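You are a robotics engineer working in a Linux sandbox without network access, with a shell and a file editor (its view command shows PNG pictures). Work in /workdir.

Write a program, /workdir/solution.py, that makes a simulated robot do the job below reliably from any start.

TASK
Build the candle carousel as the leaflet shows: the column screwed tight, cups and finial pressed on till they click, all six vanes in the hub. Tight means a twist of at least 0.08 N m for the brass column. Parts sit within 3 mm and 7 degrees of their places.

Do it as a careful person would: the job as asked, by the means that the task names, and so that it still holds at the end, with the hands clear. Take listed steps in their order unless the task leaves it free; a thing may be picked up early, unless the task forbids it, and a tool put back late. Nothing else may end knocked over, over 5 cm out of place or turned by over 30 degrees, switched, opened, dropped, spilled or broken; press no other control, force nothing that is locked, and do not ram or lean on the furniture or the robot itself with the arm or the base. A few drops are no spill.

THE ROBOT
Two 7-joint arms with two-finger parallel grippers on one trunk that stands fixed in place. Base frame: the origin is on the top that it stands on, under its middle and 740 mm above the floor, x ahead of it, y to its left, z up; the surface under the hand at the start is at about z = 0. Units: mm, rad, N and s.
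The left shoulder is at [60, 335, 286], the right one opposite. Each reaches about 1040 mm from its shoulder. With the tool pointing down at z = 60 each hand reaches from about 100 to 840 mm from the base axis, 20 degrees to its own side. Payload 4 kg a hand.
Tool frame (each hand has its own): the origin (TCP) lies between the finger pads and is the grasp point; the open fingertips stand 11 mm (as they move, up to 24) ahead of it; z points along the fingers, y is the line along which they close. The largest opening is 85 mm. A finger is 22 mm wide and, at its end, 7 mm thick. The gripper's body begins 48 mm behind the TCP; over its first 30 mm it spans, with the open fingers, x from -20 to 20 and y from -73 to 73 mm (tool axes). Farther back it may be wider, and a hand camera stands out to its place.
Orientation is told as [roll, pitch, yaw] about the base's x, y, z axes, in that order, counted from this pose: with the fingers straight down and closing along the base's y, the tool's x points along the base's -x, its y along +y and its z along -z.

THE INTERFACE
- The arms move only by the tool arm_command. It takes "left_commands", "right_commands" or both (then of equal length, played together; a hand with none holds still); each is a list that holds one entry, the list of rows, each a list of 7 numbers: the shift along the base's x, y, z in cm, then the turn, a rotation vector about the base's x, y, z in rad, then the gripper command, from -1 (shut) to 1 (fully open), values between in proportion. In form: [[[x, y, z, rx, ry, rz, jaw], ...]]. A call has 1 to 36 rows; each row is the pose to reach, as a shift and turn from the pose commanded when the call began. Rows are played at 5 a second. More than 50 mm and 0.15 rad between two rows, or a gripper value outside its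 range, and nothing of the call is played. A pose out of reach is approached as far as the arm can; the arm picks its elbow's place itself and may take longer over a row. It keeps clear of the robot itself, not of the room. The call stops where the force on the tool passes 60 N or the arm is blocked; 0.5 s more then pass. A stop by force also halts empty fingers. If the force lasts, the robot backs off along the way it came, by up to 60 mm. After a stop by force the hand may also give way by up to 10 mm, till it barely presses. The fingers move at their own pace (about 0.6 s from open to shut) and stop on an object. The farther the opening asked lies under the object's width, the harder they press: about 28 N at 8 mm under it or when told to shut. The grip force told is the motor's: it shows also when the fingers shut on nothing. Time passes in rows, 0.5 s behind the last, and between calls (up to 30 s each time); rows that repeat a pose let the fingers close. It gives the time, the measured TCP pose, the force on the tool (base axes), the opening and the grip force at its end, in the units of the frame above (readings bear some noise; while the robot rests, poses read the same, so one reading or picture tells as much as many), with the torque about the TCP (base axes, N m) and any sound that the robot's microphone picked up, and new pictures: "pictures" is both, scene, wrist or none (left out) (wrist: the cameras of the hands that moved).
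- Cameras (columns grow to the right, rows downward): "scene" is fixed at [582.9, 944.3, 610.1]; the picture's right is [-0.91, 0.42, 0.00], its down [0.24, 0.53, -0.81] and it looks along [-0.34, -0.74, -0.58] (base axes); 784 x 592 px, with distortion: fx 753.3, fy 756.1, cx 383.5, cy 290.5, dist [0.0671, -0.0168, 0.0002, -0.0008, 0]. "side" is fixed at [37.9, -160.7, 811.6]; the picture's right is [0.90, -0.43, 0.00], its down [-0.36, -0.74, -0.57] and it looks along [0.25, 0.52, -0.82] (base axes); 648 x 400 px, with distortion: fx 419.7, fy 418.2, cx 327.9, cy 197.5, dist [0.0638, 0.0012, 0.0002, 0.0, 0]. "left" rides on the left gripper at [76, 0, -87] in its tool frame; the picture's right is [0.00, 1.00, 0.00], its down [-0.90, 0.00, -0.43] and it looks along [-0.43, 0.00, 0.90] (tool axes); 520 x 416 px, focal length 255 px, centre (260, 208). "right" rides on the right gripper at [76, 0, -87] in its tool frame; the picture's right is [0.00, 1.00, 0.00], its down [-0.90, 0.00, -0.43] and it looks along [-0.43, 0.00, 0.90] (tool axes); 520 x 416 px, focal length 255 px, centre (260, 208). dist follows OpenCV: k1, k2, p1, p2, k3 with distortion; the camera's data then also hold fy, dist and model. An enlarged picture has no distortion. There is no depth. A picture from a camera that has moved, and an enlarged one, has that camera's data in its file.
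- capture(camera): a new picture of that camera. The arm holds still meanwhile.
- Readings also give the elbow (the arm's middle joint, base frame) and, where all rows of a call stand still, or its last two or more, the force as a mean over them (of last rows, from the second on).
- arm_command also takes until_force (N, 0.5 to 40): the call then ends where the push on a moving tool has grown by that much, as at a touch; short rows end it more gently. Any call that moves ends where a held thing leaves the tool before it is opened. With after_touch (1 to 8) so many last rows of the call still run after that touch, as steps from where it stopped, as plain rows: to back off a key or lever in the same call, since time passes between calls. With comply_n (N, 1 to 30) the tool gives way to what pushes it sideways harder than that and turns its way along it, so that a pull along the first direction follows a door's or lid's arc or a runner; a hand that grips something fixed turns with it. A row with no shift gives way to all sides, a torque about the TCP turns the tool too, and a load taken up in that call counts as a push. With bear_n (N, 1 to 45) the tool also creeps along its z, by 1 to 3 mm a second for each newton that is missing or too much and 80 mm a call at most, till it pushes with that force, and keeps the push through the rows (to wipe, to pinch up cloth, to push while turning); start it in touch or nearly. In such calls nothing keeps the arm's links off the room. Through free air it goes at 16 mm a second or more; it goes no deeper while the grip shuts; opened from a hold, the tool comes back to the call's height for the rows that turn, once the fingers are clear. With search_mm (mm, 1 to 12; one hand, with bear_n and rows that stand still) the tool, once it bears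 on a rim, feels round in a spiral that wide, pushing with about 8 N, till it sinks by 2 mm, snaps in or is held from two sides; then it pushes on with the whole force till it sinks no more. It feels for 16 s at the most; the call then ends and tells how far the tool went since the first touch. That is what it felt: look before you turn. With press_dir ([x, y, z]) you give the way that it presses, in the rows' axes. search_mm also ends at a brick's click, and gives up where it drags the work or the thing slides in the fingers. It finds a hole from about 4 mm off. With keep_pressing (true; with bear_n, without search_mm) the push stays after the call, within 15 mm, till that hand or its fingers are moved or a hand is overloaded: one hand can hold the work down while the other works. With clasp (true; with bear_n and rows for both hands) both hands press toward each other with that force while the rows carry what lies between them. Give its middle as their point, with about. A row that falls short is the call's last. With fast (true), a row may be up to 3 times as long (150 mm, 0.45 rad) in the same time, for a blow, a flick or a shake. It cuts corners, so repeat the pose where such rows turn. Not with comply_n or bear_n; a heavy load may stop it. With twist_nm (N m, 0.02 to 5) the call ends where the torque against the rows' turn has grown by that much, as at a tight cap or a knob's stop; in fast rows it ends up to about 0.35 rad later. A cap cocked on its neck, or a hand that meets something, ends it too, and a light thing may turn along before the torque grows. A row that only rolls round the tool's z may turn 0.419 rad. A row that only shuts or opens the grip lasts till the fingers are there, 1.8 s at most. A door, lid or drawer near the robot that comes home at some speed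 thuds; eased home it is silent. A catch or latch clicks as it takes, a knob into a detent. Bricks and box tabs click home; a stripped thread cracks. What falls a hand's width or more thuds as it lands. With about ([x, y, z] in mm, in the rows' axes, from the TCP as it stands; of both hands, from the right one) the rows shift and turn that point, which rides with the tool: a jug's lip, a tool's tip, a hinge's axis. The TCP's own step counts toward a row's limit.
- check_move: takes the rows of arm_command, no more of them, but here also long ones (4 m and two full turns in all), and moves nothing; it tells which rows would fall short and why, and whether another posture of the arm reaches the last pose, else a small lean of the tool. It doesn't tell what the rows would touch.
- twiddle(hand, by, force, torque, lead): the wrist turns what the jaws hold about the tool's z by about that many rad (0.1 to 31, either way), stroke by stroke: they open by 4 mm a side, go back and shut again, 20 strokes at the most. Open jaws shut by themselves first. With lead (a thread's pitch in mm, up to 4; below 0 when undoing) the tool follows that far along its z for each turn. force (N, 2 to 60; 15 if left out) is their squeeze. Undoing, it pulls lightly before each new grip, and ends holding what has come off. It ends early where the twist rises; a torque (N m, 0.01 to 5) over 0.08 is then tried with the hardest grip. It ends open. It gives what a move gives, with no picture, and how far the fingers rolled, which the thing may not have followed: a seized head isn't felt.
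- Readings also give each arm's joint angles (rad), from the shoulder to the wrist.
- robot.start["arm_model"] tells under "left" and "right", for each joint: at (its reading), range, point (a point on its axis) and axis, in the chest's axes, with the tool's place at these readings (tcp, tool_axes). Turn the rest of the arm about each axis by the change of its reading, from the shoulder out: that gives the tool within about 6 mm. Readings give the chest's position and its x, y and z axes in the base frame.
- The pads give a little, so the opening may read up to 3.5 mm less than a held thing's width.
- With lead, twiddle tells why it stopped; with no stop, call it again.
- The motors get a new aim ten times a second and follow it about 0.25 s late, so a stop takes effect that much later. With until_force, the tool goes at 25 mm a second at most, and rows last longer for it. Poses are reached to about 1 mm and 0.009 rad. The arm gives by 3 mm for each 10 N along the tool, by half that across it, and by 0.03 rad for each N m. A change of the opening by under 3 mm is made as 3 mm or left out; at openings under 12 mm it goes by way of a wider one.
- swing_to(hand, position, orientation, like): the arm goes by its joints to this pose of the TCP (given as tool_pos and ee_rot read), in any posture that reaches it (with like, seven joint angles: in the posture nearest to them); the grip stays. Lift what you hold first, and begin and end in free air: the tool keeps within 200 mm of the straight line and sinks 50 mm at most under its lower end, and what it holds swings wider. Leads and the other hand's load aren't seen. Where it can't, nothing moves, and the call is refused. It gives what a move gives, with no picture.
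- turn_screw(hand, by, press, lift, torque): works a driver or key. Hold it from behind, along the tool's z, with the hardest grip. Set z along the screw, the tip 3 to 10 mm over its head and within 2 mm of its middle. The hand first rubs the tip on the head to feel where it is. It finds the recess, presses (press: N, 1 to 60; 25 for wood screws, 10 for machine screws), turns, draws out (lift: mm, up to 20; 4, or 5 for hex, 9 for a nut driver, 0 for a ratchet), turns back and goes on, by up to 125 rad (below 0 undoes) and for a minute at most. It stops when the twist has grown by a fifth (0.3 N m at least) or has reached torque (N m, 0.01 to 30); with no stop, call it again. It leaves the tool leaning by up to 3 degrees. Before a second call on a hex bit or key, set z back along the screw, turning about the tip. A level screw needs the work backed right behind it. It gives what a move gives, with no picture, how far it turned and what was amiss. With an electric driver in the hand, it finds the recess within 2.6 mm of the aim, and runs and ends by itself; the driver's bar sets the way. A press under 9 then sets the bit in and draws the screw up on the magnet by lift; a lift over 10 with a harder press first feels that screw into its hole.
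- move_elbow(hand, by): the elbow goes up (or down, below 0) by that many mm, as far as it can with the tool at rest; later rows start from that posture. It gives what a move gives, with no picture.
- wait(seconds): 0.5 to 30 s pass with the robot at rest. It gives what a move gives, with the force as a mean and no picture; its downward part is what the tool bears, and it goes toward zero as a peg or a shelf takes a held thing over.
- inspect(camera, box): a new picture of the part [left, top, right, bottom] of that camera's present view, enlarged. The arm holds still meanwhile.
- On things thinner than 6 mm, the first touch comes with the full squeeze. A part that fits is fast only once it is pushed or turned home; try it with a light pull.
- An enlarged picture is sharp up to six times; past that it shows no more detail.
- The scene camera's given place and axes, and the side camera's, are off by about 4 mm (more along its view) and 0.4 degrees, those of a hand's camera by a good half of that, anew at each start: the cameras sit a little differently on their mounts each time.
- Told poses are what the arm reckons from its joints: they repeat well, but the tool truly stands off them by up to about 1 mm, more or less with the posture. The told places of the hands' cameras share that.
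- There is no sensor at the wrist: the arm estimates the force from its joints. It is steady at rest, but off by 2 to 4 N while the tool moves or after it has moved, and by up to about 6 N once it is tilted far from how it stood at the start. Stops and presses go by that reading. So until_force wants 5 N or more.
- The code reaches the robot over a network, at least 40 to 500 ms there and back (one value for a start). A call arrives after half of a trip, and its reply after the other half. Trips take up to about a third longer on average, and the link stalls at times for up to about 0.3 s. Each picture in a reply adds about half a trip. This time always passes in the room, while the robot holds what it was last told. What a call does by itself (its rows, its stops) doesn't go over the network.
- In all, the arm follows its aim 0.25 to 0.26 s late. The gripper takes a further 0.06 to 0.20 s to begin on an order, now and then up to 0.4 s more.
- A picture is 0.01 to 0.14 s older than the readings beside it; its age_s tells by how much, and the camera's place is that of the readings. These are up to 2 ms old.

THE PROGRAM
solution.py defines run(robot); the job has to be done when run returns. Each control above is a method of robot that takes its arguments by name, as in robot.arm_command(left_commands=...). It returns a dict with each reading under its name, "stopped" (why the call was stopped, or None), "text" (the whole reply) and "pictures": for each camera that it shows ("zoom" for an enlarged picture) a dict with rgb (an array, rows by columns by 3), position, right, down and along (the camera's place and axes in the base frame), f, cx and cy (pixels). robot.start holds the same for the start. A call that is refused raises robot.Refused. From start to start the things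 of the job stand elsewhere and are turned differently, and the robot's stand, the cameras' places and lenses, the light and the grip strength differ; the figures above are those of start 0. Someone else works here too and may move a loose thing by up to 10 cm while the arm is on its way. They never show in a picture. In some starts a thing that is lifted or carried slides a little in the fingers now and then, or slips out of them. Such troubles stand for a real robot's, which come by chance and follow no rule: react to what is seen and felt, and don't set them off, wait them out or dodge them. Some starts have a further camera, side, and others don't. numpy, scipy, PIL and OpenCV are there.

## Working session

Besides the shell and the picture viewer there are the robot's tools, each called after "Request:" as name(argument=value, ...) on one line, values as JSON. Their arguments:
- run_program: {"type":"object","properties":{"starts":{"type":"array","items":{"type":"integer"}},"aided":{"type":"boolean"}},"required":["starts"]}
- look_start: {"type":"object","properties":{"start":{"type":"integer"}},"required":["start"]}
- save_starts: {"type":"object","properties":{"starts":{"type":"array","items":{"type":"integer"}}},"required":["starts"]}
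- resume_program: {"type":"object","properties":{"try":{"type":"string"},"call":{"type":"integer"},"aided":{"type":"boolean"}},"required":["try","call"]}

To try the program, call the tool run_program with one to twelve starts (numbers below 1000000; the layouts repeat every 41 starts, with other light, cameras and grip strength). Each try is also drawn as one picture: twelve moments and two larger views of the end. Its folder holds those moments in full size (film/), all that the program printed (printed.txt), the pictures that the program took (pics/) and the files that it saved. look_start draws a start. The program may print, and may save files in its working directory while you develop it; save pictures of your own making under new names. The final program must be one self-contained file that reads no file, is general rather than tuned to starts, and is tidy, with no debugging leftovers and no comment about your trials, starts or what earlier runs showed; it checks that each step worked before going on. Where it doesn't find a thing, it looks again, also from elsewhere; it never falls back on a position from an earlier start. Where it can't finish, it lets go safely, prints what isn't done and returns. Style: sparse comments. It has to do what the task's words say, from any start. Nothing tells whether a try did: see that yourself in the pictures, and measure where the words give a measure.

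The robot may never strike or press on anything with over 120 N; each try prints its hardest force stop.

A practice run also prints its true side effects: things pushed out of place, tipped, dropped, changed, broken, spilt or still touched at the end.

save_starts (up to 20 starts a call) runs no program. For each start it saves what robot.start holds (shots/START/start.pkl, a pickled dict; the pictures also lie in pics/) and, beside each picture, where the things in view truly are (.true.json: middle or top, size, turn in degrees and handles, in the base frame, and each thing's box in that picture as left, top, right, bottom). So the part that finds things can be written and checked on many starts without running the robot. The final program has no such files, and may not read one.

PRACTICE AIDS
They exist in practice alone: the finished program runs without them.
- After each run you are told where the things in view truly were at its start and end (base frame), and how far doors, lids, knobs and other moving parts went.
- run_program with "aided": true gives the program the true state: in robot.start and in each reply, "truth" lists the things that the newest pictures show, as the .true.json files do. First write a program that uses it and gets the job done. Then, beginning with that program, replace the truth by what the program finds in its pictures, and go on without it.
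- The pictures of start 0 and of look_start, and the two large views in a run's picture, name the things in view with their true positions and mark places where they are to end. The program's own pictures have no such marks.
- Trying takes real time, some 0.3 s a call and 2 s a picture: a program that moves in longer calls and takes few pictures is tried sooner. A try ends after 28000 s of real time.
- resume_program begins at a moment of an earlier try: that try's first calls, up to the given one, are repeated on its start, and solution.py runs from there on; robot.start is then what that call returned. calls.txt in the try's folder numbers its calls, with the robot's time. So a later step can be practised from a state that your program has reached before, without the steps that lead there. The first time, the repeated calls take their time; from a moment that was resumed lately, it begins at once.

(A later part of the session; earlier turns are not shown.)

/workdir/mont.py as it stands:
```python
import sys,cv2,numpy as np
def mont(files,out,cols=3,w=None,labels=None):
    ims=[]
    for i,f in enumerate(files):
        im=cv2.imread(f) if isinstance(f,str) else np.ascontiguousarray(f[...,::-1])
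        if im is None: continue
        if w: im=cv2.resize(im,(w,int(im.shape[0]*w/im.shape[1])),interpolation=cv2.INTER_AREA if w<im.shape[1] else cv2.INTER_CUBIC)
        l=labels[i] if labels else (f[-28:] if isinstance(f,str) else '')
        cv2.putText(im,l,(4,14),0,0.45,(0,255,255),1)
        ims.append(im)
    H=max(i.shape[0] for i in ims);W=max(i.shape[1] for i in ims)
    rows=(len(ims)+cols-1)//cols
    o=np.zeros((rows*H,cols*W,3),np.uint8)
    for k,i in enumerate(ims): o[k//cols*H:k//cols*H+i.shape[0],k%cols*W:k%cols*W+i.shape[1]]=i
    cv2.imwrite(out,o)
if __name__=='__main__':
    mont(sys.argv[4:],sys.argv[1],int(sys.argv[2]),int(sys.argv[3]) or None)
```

```bash
cd /workdir; cat src/c_arm.py src/d_bench.py
```

```text
# ---------------------------------------------------------------- arms

UPPER_ARM, FOREARM, WRIST = 420.8, 314.3, 309.5


class Mishap(Exception):
    """Something went wrong that a fresh look and another go may mend."""


def tool_pose(point, yaw, lean=0):
    return shift(*point) @ turn(z=yaw) @ FINGERS_DOWN @ turn(y=lean)


def lean_and_yaw(pose):
    lean = between(-UP, pose[:3, 2])
    return lean, bearing(-(turn(*-lean) @ pose)[:3, 0])


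class Arm:
    def __init__(self, robot, side):
        self.robot, self.side, start = robot, side, robot.start
        joints = start['arm_model'][side]['point']
        self.shoulder = np.add(start['chest position'], [*joints[0][:2], joints[1][2]])
        self.asked, self.load, self.sounds = 85, None, ''
        self.note(start)
        self.lens = start['pictures'][side]
        self.mount = inv(self.pose) @ camera_pose(self.lens)
        self.calibrated = self.pressing = False

    def note(self, reply):
        axes = Rotation.from_euler('xyz', reply[f'{self.side}_ee_rot']).as_matrix()
        self.pose = frame(reply[f'{self.side}_tool_pos'], axes) @ FINGERS_DOWN
        self.opening = reply[f'{self.side}_opening']
        self.force = np.array(reply[f'{self.side}_ft_force'])
        self.sounds += str(reply.get('heard', ''))
        if self.load and self.opening < self.held_at - min(2.5, self.held_at / 2):
            name, self.load = self.load.shape.name, None
            raise Mishap(f'the {name} slipped out of the fingers')
        return reply

    def hold(self, thing):
        self.load, self.held_at = Thing(thing.shape, inv(self.pose) @ thing.pose), self.opening

    def held(self, pose=None):
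        pose = self.pose if pose is None else pose
        return [Thing(self.load.shape, pose @ self.load.pose)] if self.load else []

    def wrist(self, pose):
        return apply(pose, (0, 0, -WRIST)) - self.shoulder

    def roll(self, pose):
        """How far the last joint stands from the middle of its range."""
        return wrap(lean_and_yaw(pose)[1] - bearing(self.wrist(pose)) - np.pi)

    def slack(self, point):
        """How far inside the arm's reach a point lies, with the fingers down."""
        span = norm(point + WRIST * UP - self.shoulder)
        return min(span - 249, 724 - span)

    def reaches(self, pose, most_roll=160 * DEG):
        wrist = self.wrist(pose)
        span = norm(wrist)
        if not 249 < span < 724 or abs(self.roll(pose)) > most_roll:
            return False
        dip = np.arccos((FOREARM ** 2 + span ** 2 - UPPER_ARM ** 2) / (2 * FOREARM * span))
        forearm = apply(turn(*dip * unit(np.cross(UP, wrist))), wrist / span)
        return forearm @ pose[:3, 2] > np.cos(114 * DEG)

    def way(self, a, b, step=40, angle=.13):
        """Poses from a to b; the hand turns the way round that its last joint allows."""
        (lean_a, yaw_a), (lean_b, yaw_b) = lean_and_yaw(a), lean_and_yaw(b)
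        yaw = wrap(yaw_b - yaw_a)
        if abs(yaw) > .2:
            yaw = self.roll(b) - self.roll(a) + wrap(bearing(self.wrist(b)) - bearing(self.wrist(a)))
        move, lean = b[:3, 3] - a[:3, 3], lean_b - lean_a
        count = int(max(norm(move) / step, (abs(yaw) + norm(lean)) / angle)) + 1
        return [shift(*a[:3, 3] + t * move) @ turn(*lean_a + t * lean) @ turn(z=yaw_a + t * yaw) @ FINGERS_DOWN
                for t in np.arange(1, count + 1) / count]

    def rows(self, poses):
        turns = Rotation.from_matrix([p[:3, :3] @ self.pose[:3, :3].T for p in poses]).as_rotvec()
        for k in range(1, len(turns)):
            if norm(turns[k] - turns[k - 1]) > np.pi:
                turns[k] -= 2 * np.pi * unit(turns[k])
        shifts = [(p[:3, 3] - self.pose[:3, 3]) / 10 for p in poses]
        return np.c_[shifts, turns, np.full(len(poses), self.asked / 42.5 - 1)].tolist()

    def allows(self, *goals):
        poses = [p for a, b in zip((self.pose, *goals), goals) for p in self.way(a, b, 90, .5)]
        reply = self.robot.check_move(**{f'{self.side}_commands': [self.rows(poses)]})
        return 'every row is in reach' in reply['text']

    def play(self, poses, **options):
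        """Runs through the poses; tells why the arm was stopped, if it was."""
        while poses:
            rows = list(takewhile(lambda row: norm(row[3:6]) < 3, self.rows(poses[:36])))
            reply = self.note(self.robot.arm_command(**{f'{self.side}_commands': [rows]}, **options))
            if reply['stopped']:
                return reply['stopped']
            poses = poses[len(rows):]

    def move(self, *goals, step=40):
        poses = [p for a, b in zip((self.pose, *goals), goals) for p in [*self.way(a, b, step), b]]
        stopped = self.play(poses)
        if stopped:
            raise Mishap(f'the {self.side} arm was stopped: {stopped}')

    def error(self, goal):
        """How far the fingertips are from where they should be."""
        return norm(apply(self.pose, (0, 0, 30)) - apply(goal, (0, 0, 30)))

    def settle(self, goal):
        for _ in range(4):
            self.move(goal, step=20)
            if self.error(goal) < .45:
                break

    def feel(self, goal, force, step=4):
        """Goes to the goal unless it touches something first."""
        return bool(self.play([*self.way(self.pose, goal, step), goal], until_force=force))

    def grip(self, opening):
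        self.asked = opening
        if opening:
            self.load = None
        self.play([self.pose])

    def look(self, points=None, margin=8):
        """A picture of the hand's camera, enlarged round the points."""
        camera = self.pose @ self.mount
        if points is None:
            data = self.robot.capture(camera=self.side)['pictures'][self.side]
        else:
            whole = Picture(self.lens, camera)
            pixels = np.clip(whole.project(points), 0, whole.extent)
            half = np.ptp(pixels, axis=0) / 2 + margin * whole.scale(np.mean(points, 0))
            half = whole.extent * np.clip((half / whole.extent).max(), .11, .5)
            middle = np.clip((pixels.min(0) + pixels.max(0)) / 2, half, whole.extent - half)
            corners = [int(round(v)) for v in (*middle - half, *middle + half)]
            data = self.robot.inspect(camera=self.side, box=corners)['pictures']['zoom']
        picture = Picture(data, camera)
        picture.cover = [Thing(fingers(round(self.opening)), self.pose), *self.held()]
        return picture

    def calibrate(self):
        """Finds where the camera truly sits, from the pads in its picture."""
        self.grip(85)
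        pads = Thing(pad_sides(85.2), self.pose)
        picture = self.look(pads.corners())
        picture.cover = []
        seen, agrees = measure(picture, pads, spread=(8, 7, 9), sigma=(3, 3, 3, 0, 0, 0))
        if agrees > .6:
            self.mount, self.calibrated = inv(seen) @ self.pose @ self.mount, True


# ---------------------------------------------------------------- what is on the table

COUNTS = {BASE: 1, COLUMN: 1, CUP: 3, CANDLE: 3, HUB: 1, FINIAL: 1, VANE: 6}
STANDING = {CANDLE: shift(z=5), VANE: shift(z=8) @ turn(y=2 * DEG)}

LEFT_VIEWS = [tool_pose((x, y, z), yaw * DEG, lean * DEG) for x, y, z, yaw, lean in (
    (290, 450, 360, -45, -12), (375, 535, 360, -45, -12), (330, 470, 330, -135, 0), (480, 480, 330, -60, 0),
    (400, 400, 350, -225, 0), (330, 280, 340, -135, 0))]
RIGHT_VIEWS = [tool_pose((x, y, z), yaw * DEG, 0) for x, y, z, yaw in (
    (120, 110, 240, -45), (170, 110, 280, -135), (250, 160, 330, -225))]
PARKING = {'left': tool_pose((350, 600, 340), -45 * DEG), 'right': tool_pose((190, -110, 360), -90 * DEG)}


class Bench:
    """Keeps track of the things on the table and moves the hands among them."""

    def __init__(self, robot):
        self.left, self.right = self.arms = Arm(robot, 'left'), Arm(robot, 'right')
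        self.loose, self.leaflet, self.racks = [], None, np.zeros((0, 3))
        self.base, self.surveyed, self.wants_vanes = Thing(BASE, np.eye(4)), False, False

    def things(self, but=()):
        known = [member for thing in self.loose for member in thing.family()]
        return [t for t in known + [self.leaflet] if t and t not in but]

    def missing(self, shape):
        known = self.loose + self.base.family()[1:] + self.left.held() + self.right.held()
        return COUNTS[shape] - sum(thing.shape is shape for thing in known)

    def screens(self, thing):
        """What may hide parts of the thing."""
        near = [t for t in self.things(but=[thing]) if norm(t.middle - thing.middle) < 200]
        racked = thing.shape in STANDING and tilt(thing.pose) < .2 and 2 < thing.pose[2, 3] < 12
        return near + [Thing(RACK, shift(*thing.pose[:2, 3]))] * bool(racked)

    # ------------------------------------------------------------ moving

    def room(self, but=(), extra=()):
        """A function that tells how far some bodies stay from everything else."""
        things = self.things(but) + list(extra)
        points = np.vstack([self.racks] + [t.skin() for t in things if t is not self.leaflet])

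        def clearance(*bodies):
            gaps = [body.gap(points) for body in bodies]
            if self.leaflet:
                gaps += [self.leaflet.gap(body.corners()) - 4 for body in bodies]
            return min(gaps)
        return clearance

    def travel(self, arm, goal, opening=None):
        """Takes the hand to the goal by the lowest way that is clear."""
        other = self.right if arm is self.left else self.left
        if other.error(PARKING[other.side]) > 30 and not other.pressing and goal is not PARKING[arm.side]:
            self.park(other)
        arm.asked = arm.asked if opening is None else opening
        clearance = self.room(extra=[Thing(hand(round(other.opening)), other.pose)])
        body = hand(round(max(arm.opening, arm.asked)))

        def clear(poses, least):
            return all(arm.reaches(p, np.pi) and clearance(Thing(body, p), *arm.held(p)) > least for p in poses)

        def rises(pose):
            heights = takewhile(lambda h: arm.reaches(shift(z=h) @ pose, np.pi), (25, 50, 80, 120, 170, 230))
            return [h for h in (0, *heights) if clear([shift(z=h) @ pose], 9)]

        refusals = 0
        for up, down in sorted(product(rises(arm.pose), rises(goal)), key=sum):
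            corners = [shift(z=up) @ arm.pose] * bool(up) + [shift(z=down) @ goal] * bool(down) + [goal]
            if refusals < 12 and clear(arm.way(shift(z=up) @ arm.pose, shift(z=down) @ goal, 15, .2), 9):
                if arm.allows(*corners):
                    arm.move(*corners)
                    break
                refusals += 1
        else:
            if other.pressing:
                raise Mishap(f'no clear way for the {arm.side} hand')
            self.swing(arm, goal)
        if arm.error(goal) > 1.5:
            arm.move(goal)
        if arm.error(goal) > 8:
            raise Mishap(f'the {arm.side} hand fell short')

    def swing(self, arm, goal):
        """Changes the arm's posture high over the table."""
        top = shift(z=max(0, 380 - goal[2, 3])) @ goal
        top[:2, 3] += unit(arm.wrist(top)[:2]) * min(0, 560 - norm(arm.wrist(top)[:2]))
        arm.move(shift(z=max(0, 380 - arm.pose[2, 3])) @ arm.pose)
        if arm.pose[2, 3] < 300:
            raise Mishap(f'no clear way for the {arm.side} hand')
        angles = Rotation.from_matrix((top @ FINGERS_DOWN)[:3, :3]).as_euler('xyz')
        arm.note(arm.robot.swing_to(hand=arm.side, position=top[:3, 3].tolist(), orientation=angles.tolist()))
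        over = shift(z=max(0, 260 - goal[2, 3])) @ goal
        if not arm.allows(over, goal):
            raise Mishap(f'no clear way for the {arm.side} hand')
        arm.move(over, goal)

    def park(self, arm):
        self.travel(arm, PARKING[arm.side])

    # ------------------------------------------------------------ looking

    def first_look(self):
        for arm in self.arms:
            arm.move(shift(z=max(0, 360 - arm.pose[2, 3])) @ arm.pose)
        for arm in reversed(self.arms):
            arm.move(PARKING[arm.side])
        pictures = []
        for view in LEFT_VIEWS:
            pictures.append(self.view(self.left, view))
            for earlier in reversed(pictures[:-1]):
                self.leaflet = self.leaflet or find_leaflet(earlier, pictures[-1])
            if len(pictures) > 1 and self.leaflet:
                break
        self.take_in(self.left, pictures[-1])
        self.search(*[shape for shape in COUNTS if shape is not VANE], whole=True)
        self.surveyed = True

    def view(self, arm, pose):
        self.travel(arm, pose, None if arm.load else 85)
        if not arm.calibrated:
            arm.calibrate()
        return arm.look()

    def search(self, *shapes, whole=False, arm=None):
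        """Looks round till one loose part of each shape is known, or all of them."""
        views = [(self.left, v) for v in LEFT_VIEWS], [(self.right, v) for v in RIGHT_VIEWS]
        views = views[1] + views[0] if VANE in shapes else views[0] + views[1]
        for looker, pose in views:
            if not any(self.missing(s) for s in shapes):
                return
            if arm in (None, looker):
                self.take_in(looker, self.view(looker, pose))
                if not whole and all(any(t.shape is s for t in self.loose) for s in shapes):
                    return

    def take_in(self, arm, picture):
        """Forgets what is no longer in its place, and adds the missing parts that the picture shows."""
        for thing in list(self.loose):
            others = self.screens(thing)
            if picture.shows(thing.skin(), others).mean() > .6 and fill(picture, thing, others) < .1:
                self.forget(thing)
        hidden = picture.silhouette(picture.cover + self.things()).astype(np.float32)
        found = []
        for shape in COUNTS:
            if self.missing(shape) and (shape is not VANE or self.wants_vanes):
                rest = STANDING.get(shape, np.eye(4))
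                visible = shape.above(20 - rest[2, 3]) if shape in STANDING else shape
                found += [(score, Thing(shape, thing.pose)) for score, thing in
                          sightings(picture, visible, rest, (shape is VANE) * 2 * np.pi, hidden)]
        closeups = []
        for _, thing in sorted(found, key=lambda f: -f[0])[:40]:
            skin = thing.skin()
            if not self.missing(thing.shape) or any(t.gap(skin) < -1 for t in self.things()):
                continue
            if picture.shows(skin).mean() < .6:
                continue
            closeup = next((c for c in closeups if (abs(c.project(skin) / c.extent - .5) < .48).all()
                            and c.scale(thing.middle) * thing.shape.size > 35), None)
            if closeup is None:
                closeups.append(closeup := arm.look(skin, 25))
            self.add(closeup, thing)
        self.note_racks(picture)

    def confirm(self, picture, thing, least=.5, **how):
        """Measures the thing in the picture; False if it is not there."""
        model, others = thing, self.screens(thing)
        if thing is self.base:
            model, others = thing.whole(), [t for t in others if t not in thing.family()]
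        pose, agrees = measure(picture, model, others, **how)
        if agrees > least:
            thing.move_to(pose)
        return agrees > least

    def check(self, arm, thing, picture=None):
        """Measures a thing from close by; if it has gone, looks where to."""
        wobble = .05 * (thing.shape is HUB and thing not in self.loose)
        if not self.confirm(picture or arm.look(thing.corners()), thing, .45, sigma=(5, 5, 0, wobble, wobble, .2)):
            self.forget(thing if thing in self.loose else self.base)
            self.take_in(arm, arm.look())
            raise Mishap(f'the {thing.shape.name} is not where it was')

    def check_base(self, arm):
        self.check(arm, self.base)

    def find_base(self):
        if self.base not in self.loose:
            self.search(BASE)
        if self.base not in self.loose:
            raise Mishap('the base is not in sight')

    def forget(self, thing):
        self.loose.remove(thing)

    def add(self, picture, thing):
        if thing.shape is BASE:
            self.base.move_to(shift(*thing.pose[:2, 3]) @ turn(z=bearing(self.base.pose[:3, 0])))
            thing = self.base
        if not self.confirm(picture, thing, .45, spread=(7, 7, 0), spin=thing.shape is not VANE):
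            return
        if thing is self.base:
            turns = [Thing(thing.whole().shape, thing.pose @ turn(z=k * BASE.period)) for k in range(3)]
            thing.move_to(max(turns, key=lambda t: agreement(picture, t)).pose)
        if fill(picture, thing, self.screens(thing)) > .15:
            self.loose.append(thing)

    def note_racks(self, picture):
        """Wood beside a standing candle or vane is its rack."""
        known = cv2.dilate(picture.silhouette(picture.cover + self.things()), np.ones((7, 7)))
        wood = cv2.erode(picture.colour('wood'), np.ones((3, 3))) * (1 - known) > .6
        points = picture.at_height(np.argwhere(wood)[:, ::-1], 20)
        feet = [t.pose[:3, 3] for t in self.loose if t.shape in STANDING and t.pose[2, 3] > 2]
        if feet and len(points):
            points = points[cKDTree(feet).query(points)[0] < 40]
            points = np.vstack([self.racks, points, points - 10 * UP])
            self.racks = points[np.unique((points / 6).round(), axis=0, return_index=True)[1]]
```

```bash
cd /workdir; cat src/e_job.py
```

```text
# ---------------------------------------------------------------- the job

# where the pads meet a part, how far ahead of the TCP that is, and the part's width there
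Grip = namedtuple('Grip', 'contact depth width')
GRIPS = {COLUMN: Grip((0, 0, 98), 12, 14), CUP: Grip((0, 0, 23.6), 10, 28), CANDLE: Grip((0, 0, 40), 11, 13),
         HUB: Grip((0, 0, 13), 12, 56), FINIAL: Grip((0, 0, 9), 18, 20), VANE: Grip((7.5, 0, 25), 18.7, 4)}
BY_STUD, BY_COLUMN = Grip((0, 0, 26), 20.5, 5.7), Grip((0, 0, 118), 12, 14)

# what takes a part, where, how deep, and where the part waits while the camera lines it up
Fit = namedtuple('Fit', 'host seats entry lookout')
LEAFLET = {COLUMN: Fit(BASE, [shift(z=24)], 6, (0, 0, 25)),
           CUP: Fit(BASE, [socket @ shift(z=1) for socket in SOCKETS], 4, (0, 0, 45)),
           CANDLE: Fit(CUP, [shift(z=8)], 16, (0, 0, 35)),
           HUB: Fit(COLUMN, [shift(z=119.5)], 21.5, (28, 0, 14)),
           FINIAL: Fit(HUB, [shift(z=28)], 7, (0, 0, 30)),
           VANE: Fit(HUB, [SLOTS[k] for k in (0, 3, 1, 4, 2, 5)], 17, (0, 32, 25))}

SPINS = np.arange(36) * 10 * DEG
LEANS = np.array([0, -10, 10, -20, 20, -30, 30]) * DEG
TURNING_HAND = Shape('hand', None, [lathe((25, 24), (42, -20), (72, -60)), lathe((100, -80), (100, -175), (55, -330))])


def grasp(grip, spin, lean):
    """The tool's pose in the frame of the part."""
    return shift(*grip.contact) @ turn(z=spin) @ FINGERS_DOWN @ turn(y=lean) @ shift(z=-grip.depth)


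def alike(shape):
    """The turns about its axis that leave a part as it is."""
    return np.arange(0, 2 * np.pi - .01, shape.period or SPINS[1])


def nearest_alike(shape, seat, pose):
    spin = bearing((inv(seat) @ pose)[:3, 0])
    return seat @ turn(z=spin - (wrap(spin, shape.period) if shape.period else 0))


def mark(arm, tool, opening, clearance, lift):
    """Rates a pose of the hand by the room round it; below 0 it is of no use."""
    body = Thing(hand(round(opening)), tool)
    if not (arm.reaches(tool) and arm.reaches(shift(z=lift) @ tool)) or body.corners()[:, 2].min() < 1:
        return -99
    return min(clearance(body), 12) - 1 - abs(arm.roll(tool)) / 3


class Job(Bench):
    def __init__(self, robot):
        super().__init__(robot)
        self.robot, self.fast = robot, []

    def build(self):
        failures = 0
        while failures < 8:
            try:
                if not self.advance():
                    return
                failures = 0
            except (Mishap, self.robot.Refused) as trouble:
                print(f'{trouble}; looking again')
                failures += 1
        print('not done:', ', '.join(self.left_to_do()))

    def advance(self):
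        """Takes the leaflet's next step; False when there is none."""
        if not self.surveyed:
            self.first_look()
        self.find_base()
        for shape in LEAFLET:
            slack = self.slack(shape)
            if slack:
                (self.tighten if shape is COLUMN else self.press)(slack[0])
                return True
            if self.free_seats(shape):
                self.install(shape, *self.free_seats(shape)[0])
                return True
        for arm in self.arms:
            self.park(arm)
        return False

    def free_seats(self, shape):
        fit = LEAFLET[shape]
        return [(host, seat) for host in self.base.family() if host.shape is fit.host for seat in fit.seats
                if all(norm((host.pose @ seat - part.pose)[:3, 3]) > 9 for part in host.fitted)]

    def slack(self, shape):
        return [part for part in self.base.family()
                if part.shape is shape and shape in (COLUMN, CUP, FINIAL) and part not in self.fast]

    def left_to_do(self):
        for shape in LEAFLET:
            short = COUNTS[shape] - sum(part.shape is shape for part in self.base.family())
            if short:
                yield f'{short} x {shape.name} not fitted'
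            if self.slack(shape):
                yield f'{shape.name} not made fast'

    # ------------------------------------------------------------ picking and placing

    def plan(self, part, grip, goal, host=None, leans=LEANS):
        """The arm, its grasp of the part, and the part's pose at the goal that leave most room."""
        here, there = self.room(but=part.family()), self.room(but=[host, *part.family()])
        spins = [np.pi, 0] if part.shape is VANE else SPINS
        best = (0, None)
        for lean, arm in product(leans, self.arms[::-1] if part.shape is VANE else self.arms):
            @lru_cache(None)
            def put(step):
                return mark(arm, goal @ grasp(grip, SPINS[step], lean), grip.width + 8, there, 45)

            for spin in spins:
                take = mark(arm, part.pose @ grasp(grip, spin, lean), grip.width + 16, here, 45)
                for twist in (alike(part.shape) if part is not self.base else [0]) if take > 0 else ():
                    give = put(round((spin + twist) / SPINS[1]) % 36)
                    score = min(take, give) + .1 * max(take, give) - 8 * abs(lean) - (spin == 0 and part.shape is VANE)
                    if min(take, give) > 0 and (not best[1] or score > best[0]):
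                        best = (score, (arm, grasp(grip, spin, lean), goal @ turn(z=twist)))
            if best[0] > 3:
                break
        return best[1]

    def reach_for(self, arm, part, relative, opening):
        """Brings the open fingers round the part."""
        tool = part.pose @ relative
        over = shift(z=max(part.corners()[:, 2].max() + 38 - tool[2, 3], 30))
        self.travel(arm, over @ tool, opening)
        self.check(arm, part)
        tool = nearest_alike(part.shape, part.pose, tool @ inv(relative)) @ relative
        arm.settle(over @ tool)
        if arm.feel(tool, 10):
            arm.move(over @ tool)
            raise Mishap(f'something is in the way to the {part.shape.name}')
        arm.settle(tool)

    def pick(self, arm, part, relative, grip):
        self.reach_for(arm, part, relative, grip.width + 16)
        arm.grip(0)
        self.forget(part)
        if not max(grip.width - 4.5, 1) < arm.opening < grip.width + 3:
            arm.grip(grip.width + 16)
            raise Mishap(f'the fingers did not get the {part.shape.name}')
        arm.hold(part)

    def let_go(self, arm):
        """Opens the fingers and draws them up over what they held."""
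        part = arm.held()[0]
        arm.grip(min(arm.opening + 9, 85))
        arm.move(shift(z=max(part.corners()[:, 2].max() + 36 - arm.pose[2, 3], 20)) @ arm.pose, step=15)
        return part

    def set_down(self, arm, goal):
        tool = goal @ inv(arm.load.pose)
        arm.move(shift(z=4) @ arm.pose)
        self.travel(arm, shift(z=4) @ tool)
        arm.feel(shift(z=-.3) @ tool, 8, 1.5)
        return on_table(self.let_go(arm).pose)

    def fetch(self, shape, goal, host):
        """Takes a loose part of that kind with a grasp that suits the goal."""
        self.wants_vanes |= shape is VANE
        if not any(part.shape is shape for part in self.loose):
            self.search(shape)
        parts = sorted((part for part in self.loose if part.shape is shape), key=lambda part: apart(part.pose, goal))
        if not parts:
            raise Mishap(f'no loose {shape.name} is in sight')
        for part in parts:
            plan = self.plan(part, GRIPS[shape], goal, host)
            if plan:
                self.pick(plan[0], part, plan[1], GRIPS[shape])
                return plan[0]
        self.relay(parts[0], goal, host)

    def relay(self, part, goal, host):
        """Stands the part where a hand can take it as its goal needs."""
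        grip, clearance = GRIPS[part.shape], self.room(but=[part])
        spots = [shift(x, y) for x, y in product(range(200, 560, 20), range(200, 600, 20))]
        spots = [spot for spot in spots if self.left.slack(spot[:3, 3]) > 12
                 and clearance(Thing(part.shape, spot)) > 20]
        for spot in sorted(spots, key=lambda spot: apart(spot, part.pose))[:60:3]:
            plan = self.plan(part, grip, spot)
            if plan and self.plan(Thing(part.shape, spot), grip, goal, host):
                self.pick(plan[0], part, plan[1], grip)
                self.loose.append(Thing(part.shape, self.set_down(plan[0], plan[2])))
                return
        raise Mishap(f'no hand can take the {part.shape.name}')

    # ------------------------------------------------------------ fitting

    def install(self, shape, host, seat):
        arm = next((arm for arm in self.arms if arm.load), None)
        if not arm and shape in (CUP, CANDLE, HUB) and self.margin(self.base.pose, self.room(self.base.family())) < 0:
            self.shift_base()
        if shape is HUB:
            away = bearing(host.pose[:3, 3] - self.right.shoulder)
            seat = seat @ turn(z=away + 30 * DEG - bearing(host.pose[:3, 0]))
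        arm = arm or self.fetch(shape, host.pose @ seat, host)
        if arm:
            self.insert(arm, host, seat)
            part = self.let_go(arm)
            host.fitted.append(part)
            self.verify(arm, part, host, seat)

    def lookout(self, arm, host, seat):
        """A pose near the seat from which the camera sees both it and the held part."""
        shape, clearance = arm.load.shape, self.room(but=[host])
        fit, options = LEAFLET[shape], []
        for twist, side in product(alike(shape), (1, -1) if fit.lookout[1] else (1,)):
            tool = host.pose @ seat @ turn(z=twist) @ inv(arm.load.pose)
            offset = apply(turn(z=lean_and_yaw(tool)[1]), np.multiply(fit.lookout, (1, side, 1))) + fit.entry * UP
            pose = shift(*offset) @ tool
            marks = [mark(arm, p, arm.opening + 9, clearance, 0) for p in (tool, pose)]
            options.append((min(marks) - .5 * abs(arm.roll(pose) - arm.roll(arm.pose)) * (min(marks) > 3), pose))
        score, pose = max(options, key=lambda option: option[0])
        if score < 0:
            raise Mishap(f'the hand has no room at the {host.shape.name}')
        return pose

    def insert(self, arm, host, seat):
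        shape = arm.load.shape
        entry = LEAFLET[shape].entry
        self.travel(arm, self.lookout(arm, host, seat))
        self.check_base(arm)
        mouth = apply(host.pose @ seat, ring(15, entry))
        picture = arm.look(np.vstack([arm.held()[0].corners(), mouth]))
        self.measure_load(arm, picture)
        if host is not self.base:
            self.check(arm, host, picture)
        goal = nearest_alike(shape, host.pose @ seat, arm.held()[0].pose)
        tool, over = (goal @ shift(z=height) @ inv(arm.load.pose) for height in (-.3, entry + 3))
        high = shift(z=arm.pose[2, 3] - over[2, 3]) @ over
        arm.move(high, over, step=15)
        arm.settle(over)
        arm.feel(tool, 8, 1.5)
        if arm.pose[2, 3] - tool[2, 3] > min(2.5, entry / 2):
            arm.move(over, high, step=10)
            raise Mishap(f'the {shape.name} did not go in')

    def measure_load(self, arm, picture):
        """Finds how the part lies in the fingers."""
        part, cover = arm.held()[0], picture.cover
        picture.cover = cover[:1]
        pose, agrees = measure(picture, part, spread=(1, 1, 0), sigma=(.5, .5, .5, .01, .01, .02))
        if agrees > .4:
            arm.load.pose = inv(arm.pose) @ pose
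        picture.cover = cover[:1] + arm.held()

    def verify(self, arm, part, host, seat):
        picture = arm.look(part.corners())
        seen = self.confirm(picture, part, .4, spread=(2, 2, 0), sigma=(1, 1, .3, .02, .02, .03))
        if not seen or norm((host.pose @ seat - part.pose)[:3, 3]) > 3:
            host.fitted.remove(part)
            raise Mishap(f'the {part.shape.name} is not in its seat')

    # ------------------------------------------------------------ making fast

    def stance(self, part, grip, arms, leans, opening):
        """An arm and its pose, relative to the part, to work on a fitted part."""
        clearance = self.room(but=[part, self.base])
        for lean, arm in product(leans, arms):
            marks = [mark(arm, part.pose @ grasp(grip, spin, lean), opening, clearance, 30) for spin in SPINS]
            if max(marks) > 0:
                turning = [abs(arm.roll(part.pose @ grasp(grip, spin, lean)) - arm.roll(arm.pose)) for spin in SPINS]
                best = np.argmax(np.array(marks) - np.array(turning) * (np.array(marks) > 3))
                return arm, grasp(grip, SPINS[best], lean)
        raise Mishap(f'no hand can get at the {part.shape.name}')

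    def press(self, part):
        opening = 14 if part.shape is CUP else 0
        on_top = Grip((0, 0, part.shape.high[2]), pad_tip(opening), 0)
        arm, relative = self.stance(part, on_top, self.arms, LEANS[:5], opening)
        self.travel(arm, shift(z=14) @ part.pose @ relative, opening)
        over = shift(z=2) @ part.pose @ relative
        arm.settle(over)
        arm.sounds = ''
        for force in (19, 25, 31, 37):
            arm.play([arm.pose] * 6, bear_n=force, press_dir=[0, 0, -1])
            if 'snap' in arm.sounds or 'click' in arm.sounds:
                self.fast.append(part)
                part.move_to(part.pose @ shift(z=-1))
                break
        arm.move(shift(z=20) @ over)
        if part not in self.fast:
            raise Mishap(f'the {part.shape.name} did not click')

    def tighten(self, column):
        arm, relative = self.stance(column, GRIPS[COLUMN], [self.left], [0], 30)
        self.steady_base()
        try:
            self.reach_for(arm, column, relative, 30)
            for _ in range(4):
                reply = arm.note(self.robot.twiddle(hand=arm.side, by=31, lead=1, torque=.13))
                if reply['stopped']:
                    break
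            arm.grip(30)
            arm.move(shift(z=70) @ arm.pose)
            column.move_to(self.base.pose @ shift(z=22))
            seen = self.confirm(arm.look(column.corners()), column, .4, spread=(2, 2, 3), sigma=(1, 1, 3, 0, 0, 0))
        finally:
            self.park(arm)
            self.right.pressing = False
            self.right.move(shift(z=8) @ self.right.pose, self.right.pose @ shift(z=-70), step=20)
        if not seen or 'twist' not in (reply['stopped'] or '') or column.pose[2, 3] > 22:
            raise Mishap('the column is not tight')
        column.move_to(self.base.pose @ shift(z=20))
        self.fast.append(column)

    def steady_base(self):
        """The right hand bears on the base, leaning out from where the left one will turn."""
        arm, centre = self.right, self.base.pose[:3, 3]
        clearance = self.room(but=[self.base], extra=[Thing(TURNING_HAND, tool_pose(centre + 130 * UP, 0))])
        options = []
        for aside, lean, roll in product(range(-45, 46, 15), (32, 40), (-35, 0, 35)):
            tool = (shift(*centre) @ turn(z=bearing(centre - arm.shoulder) + aside * DEG)
                    @ grasp(Grip((-62, 0, 24), pad_tip(0), 0), 0, -lean * DEG) @ turn(z=roll * DEG))
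            if all(norm(apply(tool, (0, 0, 24)) - (self.base.pose @ socket)[:3, 3]) > 28 for socket in SOCKETS):
                room = min(mark(arm, tool @ shift(z=-back), 0, clearance, 20) for back in (0, 70))
                options.append((room - (abs(aside) + lean + abs(roll) / 2) / 50 * (room > 3), tool))
        score, tool = max(options, key=lambda option: option[0])
        if score < 0:
            raise Mishap('the right hand has no room at the base')
        self.travel(arm, tool @ shift(z=-70), 0)
        arm.move(shift(z=5) @ tool, step=20)
        arm.feel(shift(z=-4) @ tool, 6, 1)
        arm.play([arm.pose] * 8, bear_n=15, keep_pressing=True, press_dir=[0, 0, -1])
        arm.pressing = True

    # ------------------------------------------------------------ the base's place

    def margin(self, pose, clearance):
        """By how much the left hand reaches all sockets and the right one all slots."""
        reach = [self.left.slack(apply(pose @ socket, (0, 0, 34))) for socket in SOCKETS]
        reach.append(self.right.slack(apply(pose, (0, 0, 225))) - 26)
        return min(reach) if min(reach) < -30 else min(*reach, clearance(Thing(BASE, pose)) - 5)

    def shift_base(self):
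        base, clearance = self.base, self.room(self.base.family())
        places = [shift(x, y) @ turn(z=bearing(base.pose[:3, 0]) + spin * DEG)
                  for x, y, spin in product(range(280, 440, 8), range(200, 330, 8), range(-60, 60, 10))]
        goal = max(places, key=lambda pose: min(self.margin(pose, clearance), 8) - apart(pose, base.pose) / 100)
        grip = BY_COLUMN if base.fitted else BY_STUD
        plan = self.plan(base, grip, goal)
        if not plan or apart(goal, base.pose) < 10 and self.margin(goal, clearance) < self.margin(base.pose, clearance) + 4:
            return
        self.pick(plan[0], base, plan[1], grip)
        base.move_to(self.set_down(plan[0], plan[2]))
        self.loose.append(base)
        self.check_base(plan[0])


def run(robot):
    Job(robot).build()
```

```bash
cd /workdir; cat hook.py; cat replay.py; cat build.py; cat ed.py; cat dev.py; nproc; free -g
```

```text
# ================================================================ dev hook (not in the final file)
import pickle as _pickle, time as _time, traceback as _tb, os as _os, base64 as _b64, zlib as _zlib, io as _io
np.set_printoptions(precision=1, suppress=True, linewidth=200)
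_BAD, _MOST = [], 5
_NAMES = {BASE: 'base', COLUMN: 'column', CUP: 'cup', CANDLE: 'candle', HUB: 'hub', FINIAL: 'finial', VANE: 'vane'}
_MID = {CANDLE: (0, 0, 31), VANE: (36.5, 0, 17.4)}


class _Rec:
    def __init__(s, robot):
        s.r, s.Refused, s.start, s.n, s.log, s.truth, s.clock, s.last = robot, robot.Refused, robot.start, 0, [], [], 0, None
        s.log.append(('start', {}, s.strip(robot.start)))

    def strip(s, reply):
        return {**reply, 'pictures': {k: {**v, 'rgb': None} for k, v in (reply.get('pictures') or {}).items()}}

    def __getattr__(s, name):
        def call(**kw):
            s.n += 1
            try:
                reply = getattr(s.r, name)(**kw)
            except s.Refused as e:
                s.log.append((name, kw, str(e))); _say('REFUSED', name, e); raise
            s.log.append((name, kw, s.strip(reply)))
            s.clock = reply.get('clock', s.clock)
            if reply.get('pictures'):
                s.truth = reply.get('truth') or []
            if reply.get('heard'): _say('heard', reply['heard'])
            if reply.get('stopped'): _say('stopped', name, reply['stopped'][:90])
            if name == 'twiddle': _say('twiddle', reply.get('fingers rolled'), reply.get('strokes'))
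            if name == 'check_move' and 'every row' not in reply['text']: _say('check_move', reply['text'][:150].replace('\n', ' '))
            return reply
        return call


def _say(*a):
    line = ' '.join(map(str, (f'[{_R.n} {_R.clock:.0f}s]', *a))); _LOG.append(line)
    if type(_R.r).__name__ == 'Replay': print(line)


def _err(thing):
    c = [t for t in _R.truth if _NAMES[thing.shape] in t['name']]
    if not c: return 'no truth'
    m = apply(thing.pose, _MID.get(thing.shape, thing.shape.middle))
    t = min(c, key=lambda t: norm(m - t['centre']))
    return f"at {m} err {m - t['centre']} tilt {tilt(thing.pose) / DEG:.1f}/{t.get('tilt')} yaw {bearing(thing.pose[:3, 0]) / DEG:.0f}/{t['yaw']}"


def _patch(cls, name):
    def deco(f):
        old = getattr(cls, name); setattr(cls, name, lambda *a, **k: f(old, *a, **k))
    return deco


_measure, _agree = measure, [0]


def measure(*a, **k):
    out = _measure(*a, **k); _agree[0] = out[1]; _agree.append((a, k, out)); del _agree[1:-3]
    return out


@_patch(Bench, 'confirm')
def _(old, s, picture, thing, *a, **k):
    ok = old(s, picture, thing, *a, **k)
    _say('  confirm' if ok else '  reject', thing.shape.name, f'{_agree[0]:.2f}', _err(thing))
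    return ok


@_patch(Job, 'measure_load')
def _(old, s, arm, picture):
    before = arm.load.pose.copy(); old(s, arm, picture)
    _say('  load', arm.load.shape.name, f'{_agree[0]:.2f}', 'moved', (arm.load.pose - before)[:3, 3], _err(arm.held()[0]), 'op', arm.opening)


@_patch(Job, 'pick')
def _(old, s, arm, part, rel, grip):
    lean, yaw = lean_and_yaw(part.pose @ rel)
    _say('PICK', arm.side, part.shape.name, part.pose[:3, 3], f'lean {norm(lean) / DEG:.0f} yaw {yaw / DEG:.0f}')
    old(s, arm, part, rel, grip)


@_patch(Arm, 'feel')
def _(old, s, goal, *a):
    out = old(s, goal, *a)
    if a[1:]: _say('  feel off', s.pose[:3, 3] - goal[:3, 3], 'F', s.force)
    return out


class _P(_pickle.Pickler):
    def persistent_id(s, o):
        if isinstance(o, _Rec): return 'robot'
        if isinstance(o, Shape):
            for k, v in globals().items():
                if v is o: return k
            return ('shape', o.name, [p.tolist() for p in o.pieces])
        if isinstance(o, type) and o.__name__ in ('Thing', 'Arm', 'Job'): return o.__name__


class _U(_pickle.Unpickler):
    def persistent_load(s, k):
        if k == 'robot': return _R
        return Shape(k[1], None, [np.array(p) for p in k[2]]) if isinstance(k, tuple) else globals()[k]


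@_patch(Job, 'advance')
def _(old, s):
    for arm in s.arms: arm.lens = {**arm.lens, 'rgb': np.zeros((416, 520, 3), np.uint8)}
    f = _io.BytesIO(); _P(f).dump(s); _STATES[_R.n] = _zlib.compress(f.getvalue())
    _say('-- advance', f'cpu {_time.process_time():.0f}')
    try:
        return old(s)
    except (Mishap, _R.Refused) as e:
        _say('MISHAP', e); _BAD.append(1)
        if len(_BAD) >= _MOST: raise SystemError('enough')
        raise


for _name in ('tighten', 'press', 'shift_base', 'relay', 'search'):
    @_patch(Job if hasattr(Job, _name) else Bench, _name)
    def _(old, s, *a, _name=_name, **k):
        _say(_name.upper(), *[getattr(getattr(x, 'shape', x), 'name', '') for x in a]); return old(s, *a, **k)


@_patch(Bench, 'swing')
def _(old, s, arm, goal):
    _say('SWING', arm.side, arm.pose[:3, 3], goal[:3, 3]); return old(s, arm, goal)


_STATES, _RESUME, _LOG = {}, None, []


def run(robot):
    global _R
    _R = _Rec(robot)
    try:
        if _RESUME:
            _R.n = _RESUME[0]
            job = _U(_io.BytesIO(_zlib.decompress(_b64.b64decode(_RESUME[1])))).load()
        else:
            job = Job(_R)
        job.build()
    except Exception:
        print(_tb.format_exc()[-500:] if len(_BAD) < _MOST else 'enough')
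    finally:
        _say('END')
        if type(robot).__name__ != 'Replay': 
            _pickle.dump((_R.log, _STATES), open('record.pkl', 'wb')); open('log.txt', 'w').write('\n'.join(_LOG) + '\n')
"""offline replay of a recorded try:  R=Replay(run); job=R.go(from_call,until_call)"""
import glob,pickle,json,time,os,sys,io,zlib,contextlib
for _f in sorted(glob.glob('/workdir/src/*.py'))+['/workdir/hook.py']: exec(compile(open(_f).read(),_f,'exec'))
from mont import mont
exec(open('/workdir/dev.py').read().split('linewidth=160)')[1])
_MOST=1e9
class Halt(BaseException): pass
class Replay:
    offline=1
    class Refused(Exception): pass
    def __init__(s,run):
        s.dir=run if '/' in run else '/workdir/runs/'+run;s.log,s.states=pickle.load(open(s.dir+'/record.pkl','rb'));s.i=0;s.until=1e9
        s.files={}
        s.start=s.fill(0)
        k=0
        s.picno={}
        for i,(n,kw,r) in enumerate(s.log):
            s.picno[i]=i
    def fill(s,i):
        r=s.log[i][2]
        if isinstance(r,str): raise s.Refused(r)
        pics={}
        for k,v in r['pictures'].items():
            f=s.picfile(i,k)
            pics[k]={**v,'rgb':cv2.imread(f)[...,::-1].copy() if f else np.zeros((416,520,3),np.uint8)}
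        return {**r,'pictures':pics}
    def picfile(s,i,k):
        if not s.files:
            fs=sorted(glob.glob(s.dir+'/pics/*.png'),key=lambda f:int(os.path.basename(f).split('_')[0]))
            nums=sorted({int(os.path.basename(f).split('_')[0]) for f in fs})
            idx=[j for j,(n,kw,r) in enumerate(s.log) if not isinstance(r,str) and r['pictures']]
            s.files=dict(zip(idx[::-1],nums[::-1])) if len(idx)!=len(nums) and not s.log[0][2]['pictures'] else dict(zip(idx,nums))
        f=f'{s.dir}/pics/{s.files.get(i,-1):03d}_{k}.png'
        return f if os.path.exists(f) else None
    def __getattr__(s,name):
        def call(**kw):
            s.i+=1
            if s.i>s.until or s.i>=len(s.log): raise Halt
            if s.log[s.i][0]!=name: print('diverged at',s.i,name,s.log[s.i][0]);raise Halt
            return s.fill(s.i)
        return call
    def state(s,n):
        global _R
        _R=_Rec(s);_R.n=n;s.i=n-min(s.states)
        return _U(_io.BytesIO(zlib.decompress(s.states[n]))).load()
    def go(s,until,frm=None,quiet=True):
        frm=max(k for k in s.states if k<until) if frm is None else frm
        job=s.state(frm);s.until=until-min(s.states)
        if frm==0:
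            for a in job.arms: a.lens=s.start['pictures'][a.side]
        with contextlib.redirect_stdout(io.StringIO() if quiet else sys.stdout):
            try: job.build()
            except Halt: pass
        return job
def last_fits(n=1,k=1):
    ims=[]
    for a,kw,(pose,q) in _agree[1:][-n:]:
        pic,t=a[:2];o=a[2] if len(a)>2 else ()
        ims.append(draw(pic,[Thing(t.shape,pose)],o,k))
    return ims
"""build.py [dev|final] [run_dir call]"""
import sys,glob,pickle,base64
src=''.join(open(f).read() for f in sorted(glob.glob('/workdir/src/*.py')))
if sys.argv[1]=='dev':
    src+=open('/workdir/hook.py').read()
    if len(sys.argv)>2:
        st=pickle.load(open(sys.argv[2]+'/record.pkl','rb'))[1];n=int(sys.argv[3])
        src+=f'\n_RESUME=({n},{base64.b64encode(st[n])!r})\n'
compile(src,'s','exec');open('/workdir/solution.py','w').write(src);print(len(src.splitlines()),'lines')
def rep(f,*pairs):
    p='/workdir/'+f;s=open(p).read()
    for a,b in zip(pairs[::2],pairs[1::2]):
        assert s.count(a)==1,(f,s.count(a),a)
        s=s.replace(a,b)
    open(p,'w').write(s)
import glob,pickle,json,time
for _f in sorted(glob.glob('/workdir/src/[a-d]_*.py')): exec(compile(open(_f).read(),_f,'exec'))
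from mont import mont
np.set_printoptions(precision=2,suppress=True,linewidth=160)
def draw(pic,things,others=(),k=2,edgels=False):
    im=cv2.resize((255*(pic.rgb/255.)**.65).astype(np.uint8),None,fx=k,fy=k,interpolation=cv2.INTER_CUBIC)
    def dot(u,c,r): cv2.circle(im,tuple(np.round(((u+.5)*k-.5)*16).astype(int).tolist()),r,c,-1,cv2.LINE_AA,4)
    if edgels:
        for u in pic.edgels[0]: dot(u,(255,255,0),6)
    for t in things:
        P,n=pic.edges(t,[o for o in [*things,*others] if o is not t]);uv=pic.project(apply(t.pose,P))
        m=pic.match(uv,n,max(1.5,round(.6*pic.scale(t.middle),1)))[0]
        for u,g in zip(uv,m): dot(u,(0,255,255) if g>.5 else (255,0,255),16)
    return im
import copy
def moved(pic,T,c):
    """camera changed by c (tool axes: shift mm, turn deg)"""
    pic.edgels;q=copy.copy(pic);R=T[:3,:3]
    q.eye=pic.eye+R@c[:3];q.axes=Rotation.from_rotvec(R@np.radians(c[3:])).as_matrix()@pic.axes
    return q
def segs(pic,t):
    S=np.concatenate([t.shape.lines]+[loop(r) for r,_ in pic.outlines(t)]);return pic.project(apply(t.pose,S))
def bundle(model,par,prior,reaches=(3,2,1.4,1,.7,.5,.4,.4),quiet=False):
    free=list(prior);x0=np.array([par[k] for k in free],float);x=x0.copy();sg=np.array([prior[k] for k in free])
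    mk=lambda x:model({**par,**dict(zip(free,x))})
    for reach in reaches:
        obs=[]
        for pic,t,o in mk(x):
            P,n=pic.edges(t,o);uv=pic.project(apply(t.pose,P));sc=pic.scale(t.middle)
            f,i=pic.match(uv,n,max(1.5,round(reach*sc,1)));ok=f>0
            obs.append((uv[ok],n[ok],pic.edgels[0][i[ok]],f[ok]/sc/.4))
        def res(x):
            r=[]
            for (pic,t,o),(uv,n,q,w) in zip(mk(x),obs):
                S=segs(pic,t);d=S[:,1]-S[:,0];L=norm(d,axis=1)+1e-9;d/=L[:,None]
                e=uv[:,None]-S[:,0];u=np.clip((e*d).sum(2),0,L);k=(norm(e-u[...,None]*d,axis=2)+3*abs(n@d.T)).argmin(1)
                m=d[k][:,::-1]*[1,-1];m*=np.sign((m*n).sum(1))[:,None]
                r.append(((q-S[k,0])*m).sum(1)*w)
            return np.concatenate(r+[(x-x0)/sg])
        r=res(x);J=np.array([(res(x+np.eye(len(x))[i]*.01)-r)/.01 for i in range(len(x))]).T
        J[(abs(J)>60).any(1)&(np.arange(len(r))<len(r)-len(x))]=0
        x=x-np.linalg.lstsq(J,r,rcond=None)[0]
    out={**par,**dict(zip(free,x))}
    if not quiet: print('rms %.3f'%(.4*np.median(abs(r))),' '.join(f'{k}={out[k]:.2f}' for k in free))
    return out
CAM=['tx','ty','tz','rx','ry','rz']
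def calib(d,p,R,op=85.2):
    pic=Picture(d);T=frame(p,R);th=Thing(pad_sides(op),T)
    P,q=measure(pic,th,spread=(7,6,7),sigma=(3,3,3,0,0,0));return -(inv(T)@P)[:3,3],q
def campose(d): return frame(d['position'],Picture(d).axes)
def mount(s,h):
    st=pickle.load(open(f'/workdir/shots/{s}/start.pkl','rb'))
    T=frame(st[h+'_tool_pos'],Rotation.from_euler('xyz',st[h+'_ee_rot']).as_matrix())@FINGERS_DOWN
    return inv(T)@campose(st['pictures'][h])
def tool(d,s,h): return campose(d)@inv(mount(s,h))
def cal2(d,s,h,op=85.2):
    T=tool(d,s,h);return calib(d,T[:3,3],T[:3,:3],op)
def calmount(d,s,h,op=85.2):
    M=mount(s,h);pic=Picture(d,M);P,q=measure(pic,Thing(pad_sides(op),np.eye(4)),spread=(7,6,7),sigma=(3,3,3,0,0,0))
    return inv(P)@M
def handpic(v,M,op=None):
    T=frame(v[1],v[2]);pic=Picture(v[0],T@M);pic.tool=T;pic.cover=[Thing(fingers(round(v[3] if op is None else op)),T)];return pic
def true_things(L):
    out=[]
    for t in L:
        n=t['name'];x,y,z=t['centre'];Y=turn(z=t['yaw']*DEG)
        if 'base' in n: out.append(Thing(BASE,shift(x,y,z-15)@Y@turn(z=-29.5*DEG)))
        elif 'vane' in n: out.append(Thing(VANE,shift(x,y,z)@Y@turn(y=t.get('tilt',2)*DEG)@shift(-36.5,0,-17.4)))
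        else:
            for k,sh,h in(('column',COLUMN,70.5),('cup',CUP,12),('candle',CANDLE,31),('hub',HUB,17.5),('finial',FINIAL,16)):
                if k in n: out.append(Thing(sh,shift(x,y,z-h if z-h>1 else 0)@Y))
    return out
def start_truth(s):
    d={}
    for f in glob.glob(f'/workdir/shots/{s}/pics/*.true.json'):
        j=json.load(open(f))
        for t in (j if isinstance(j,list) else j['things']): d[t['name'],tuple(t['centre'])]=t
    return true_things(d.values())
2
               total        used        free      shared  buff/cache   available
Mem:               3           0           3           0           0           3
Swap:              0           0           0
```

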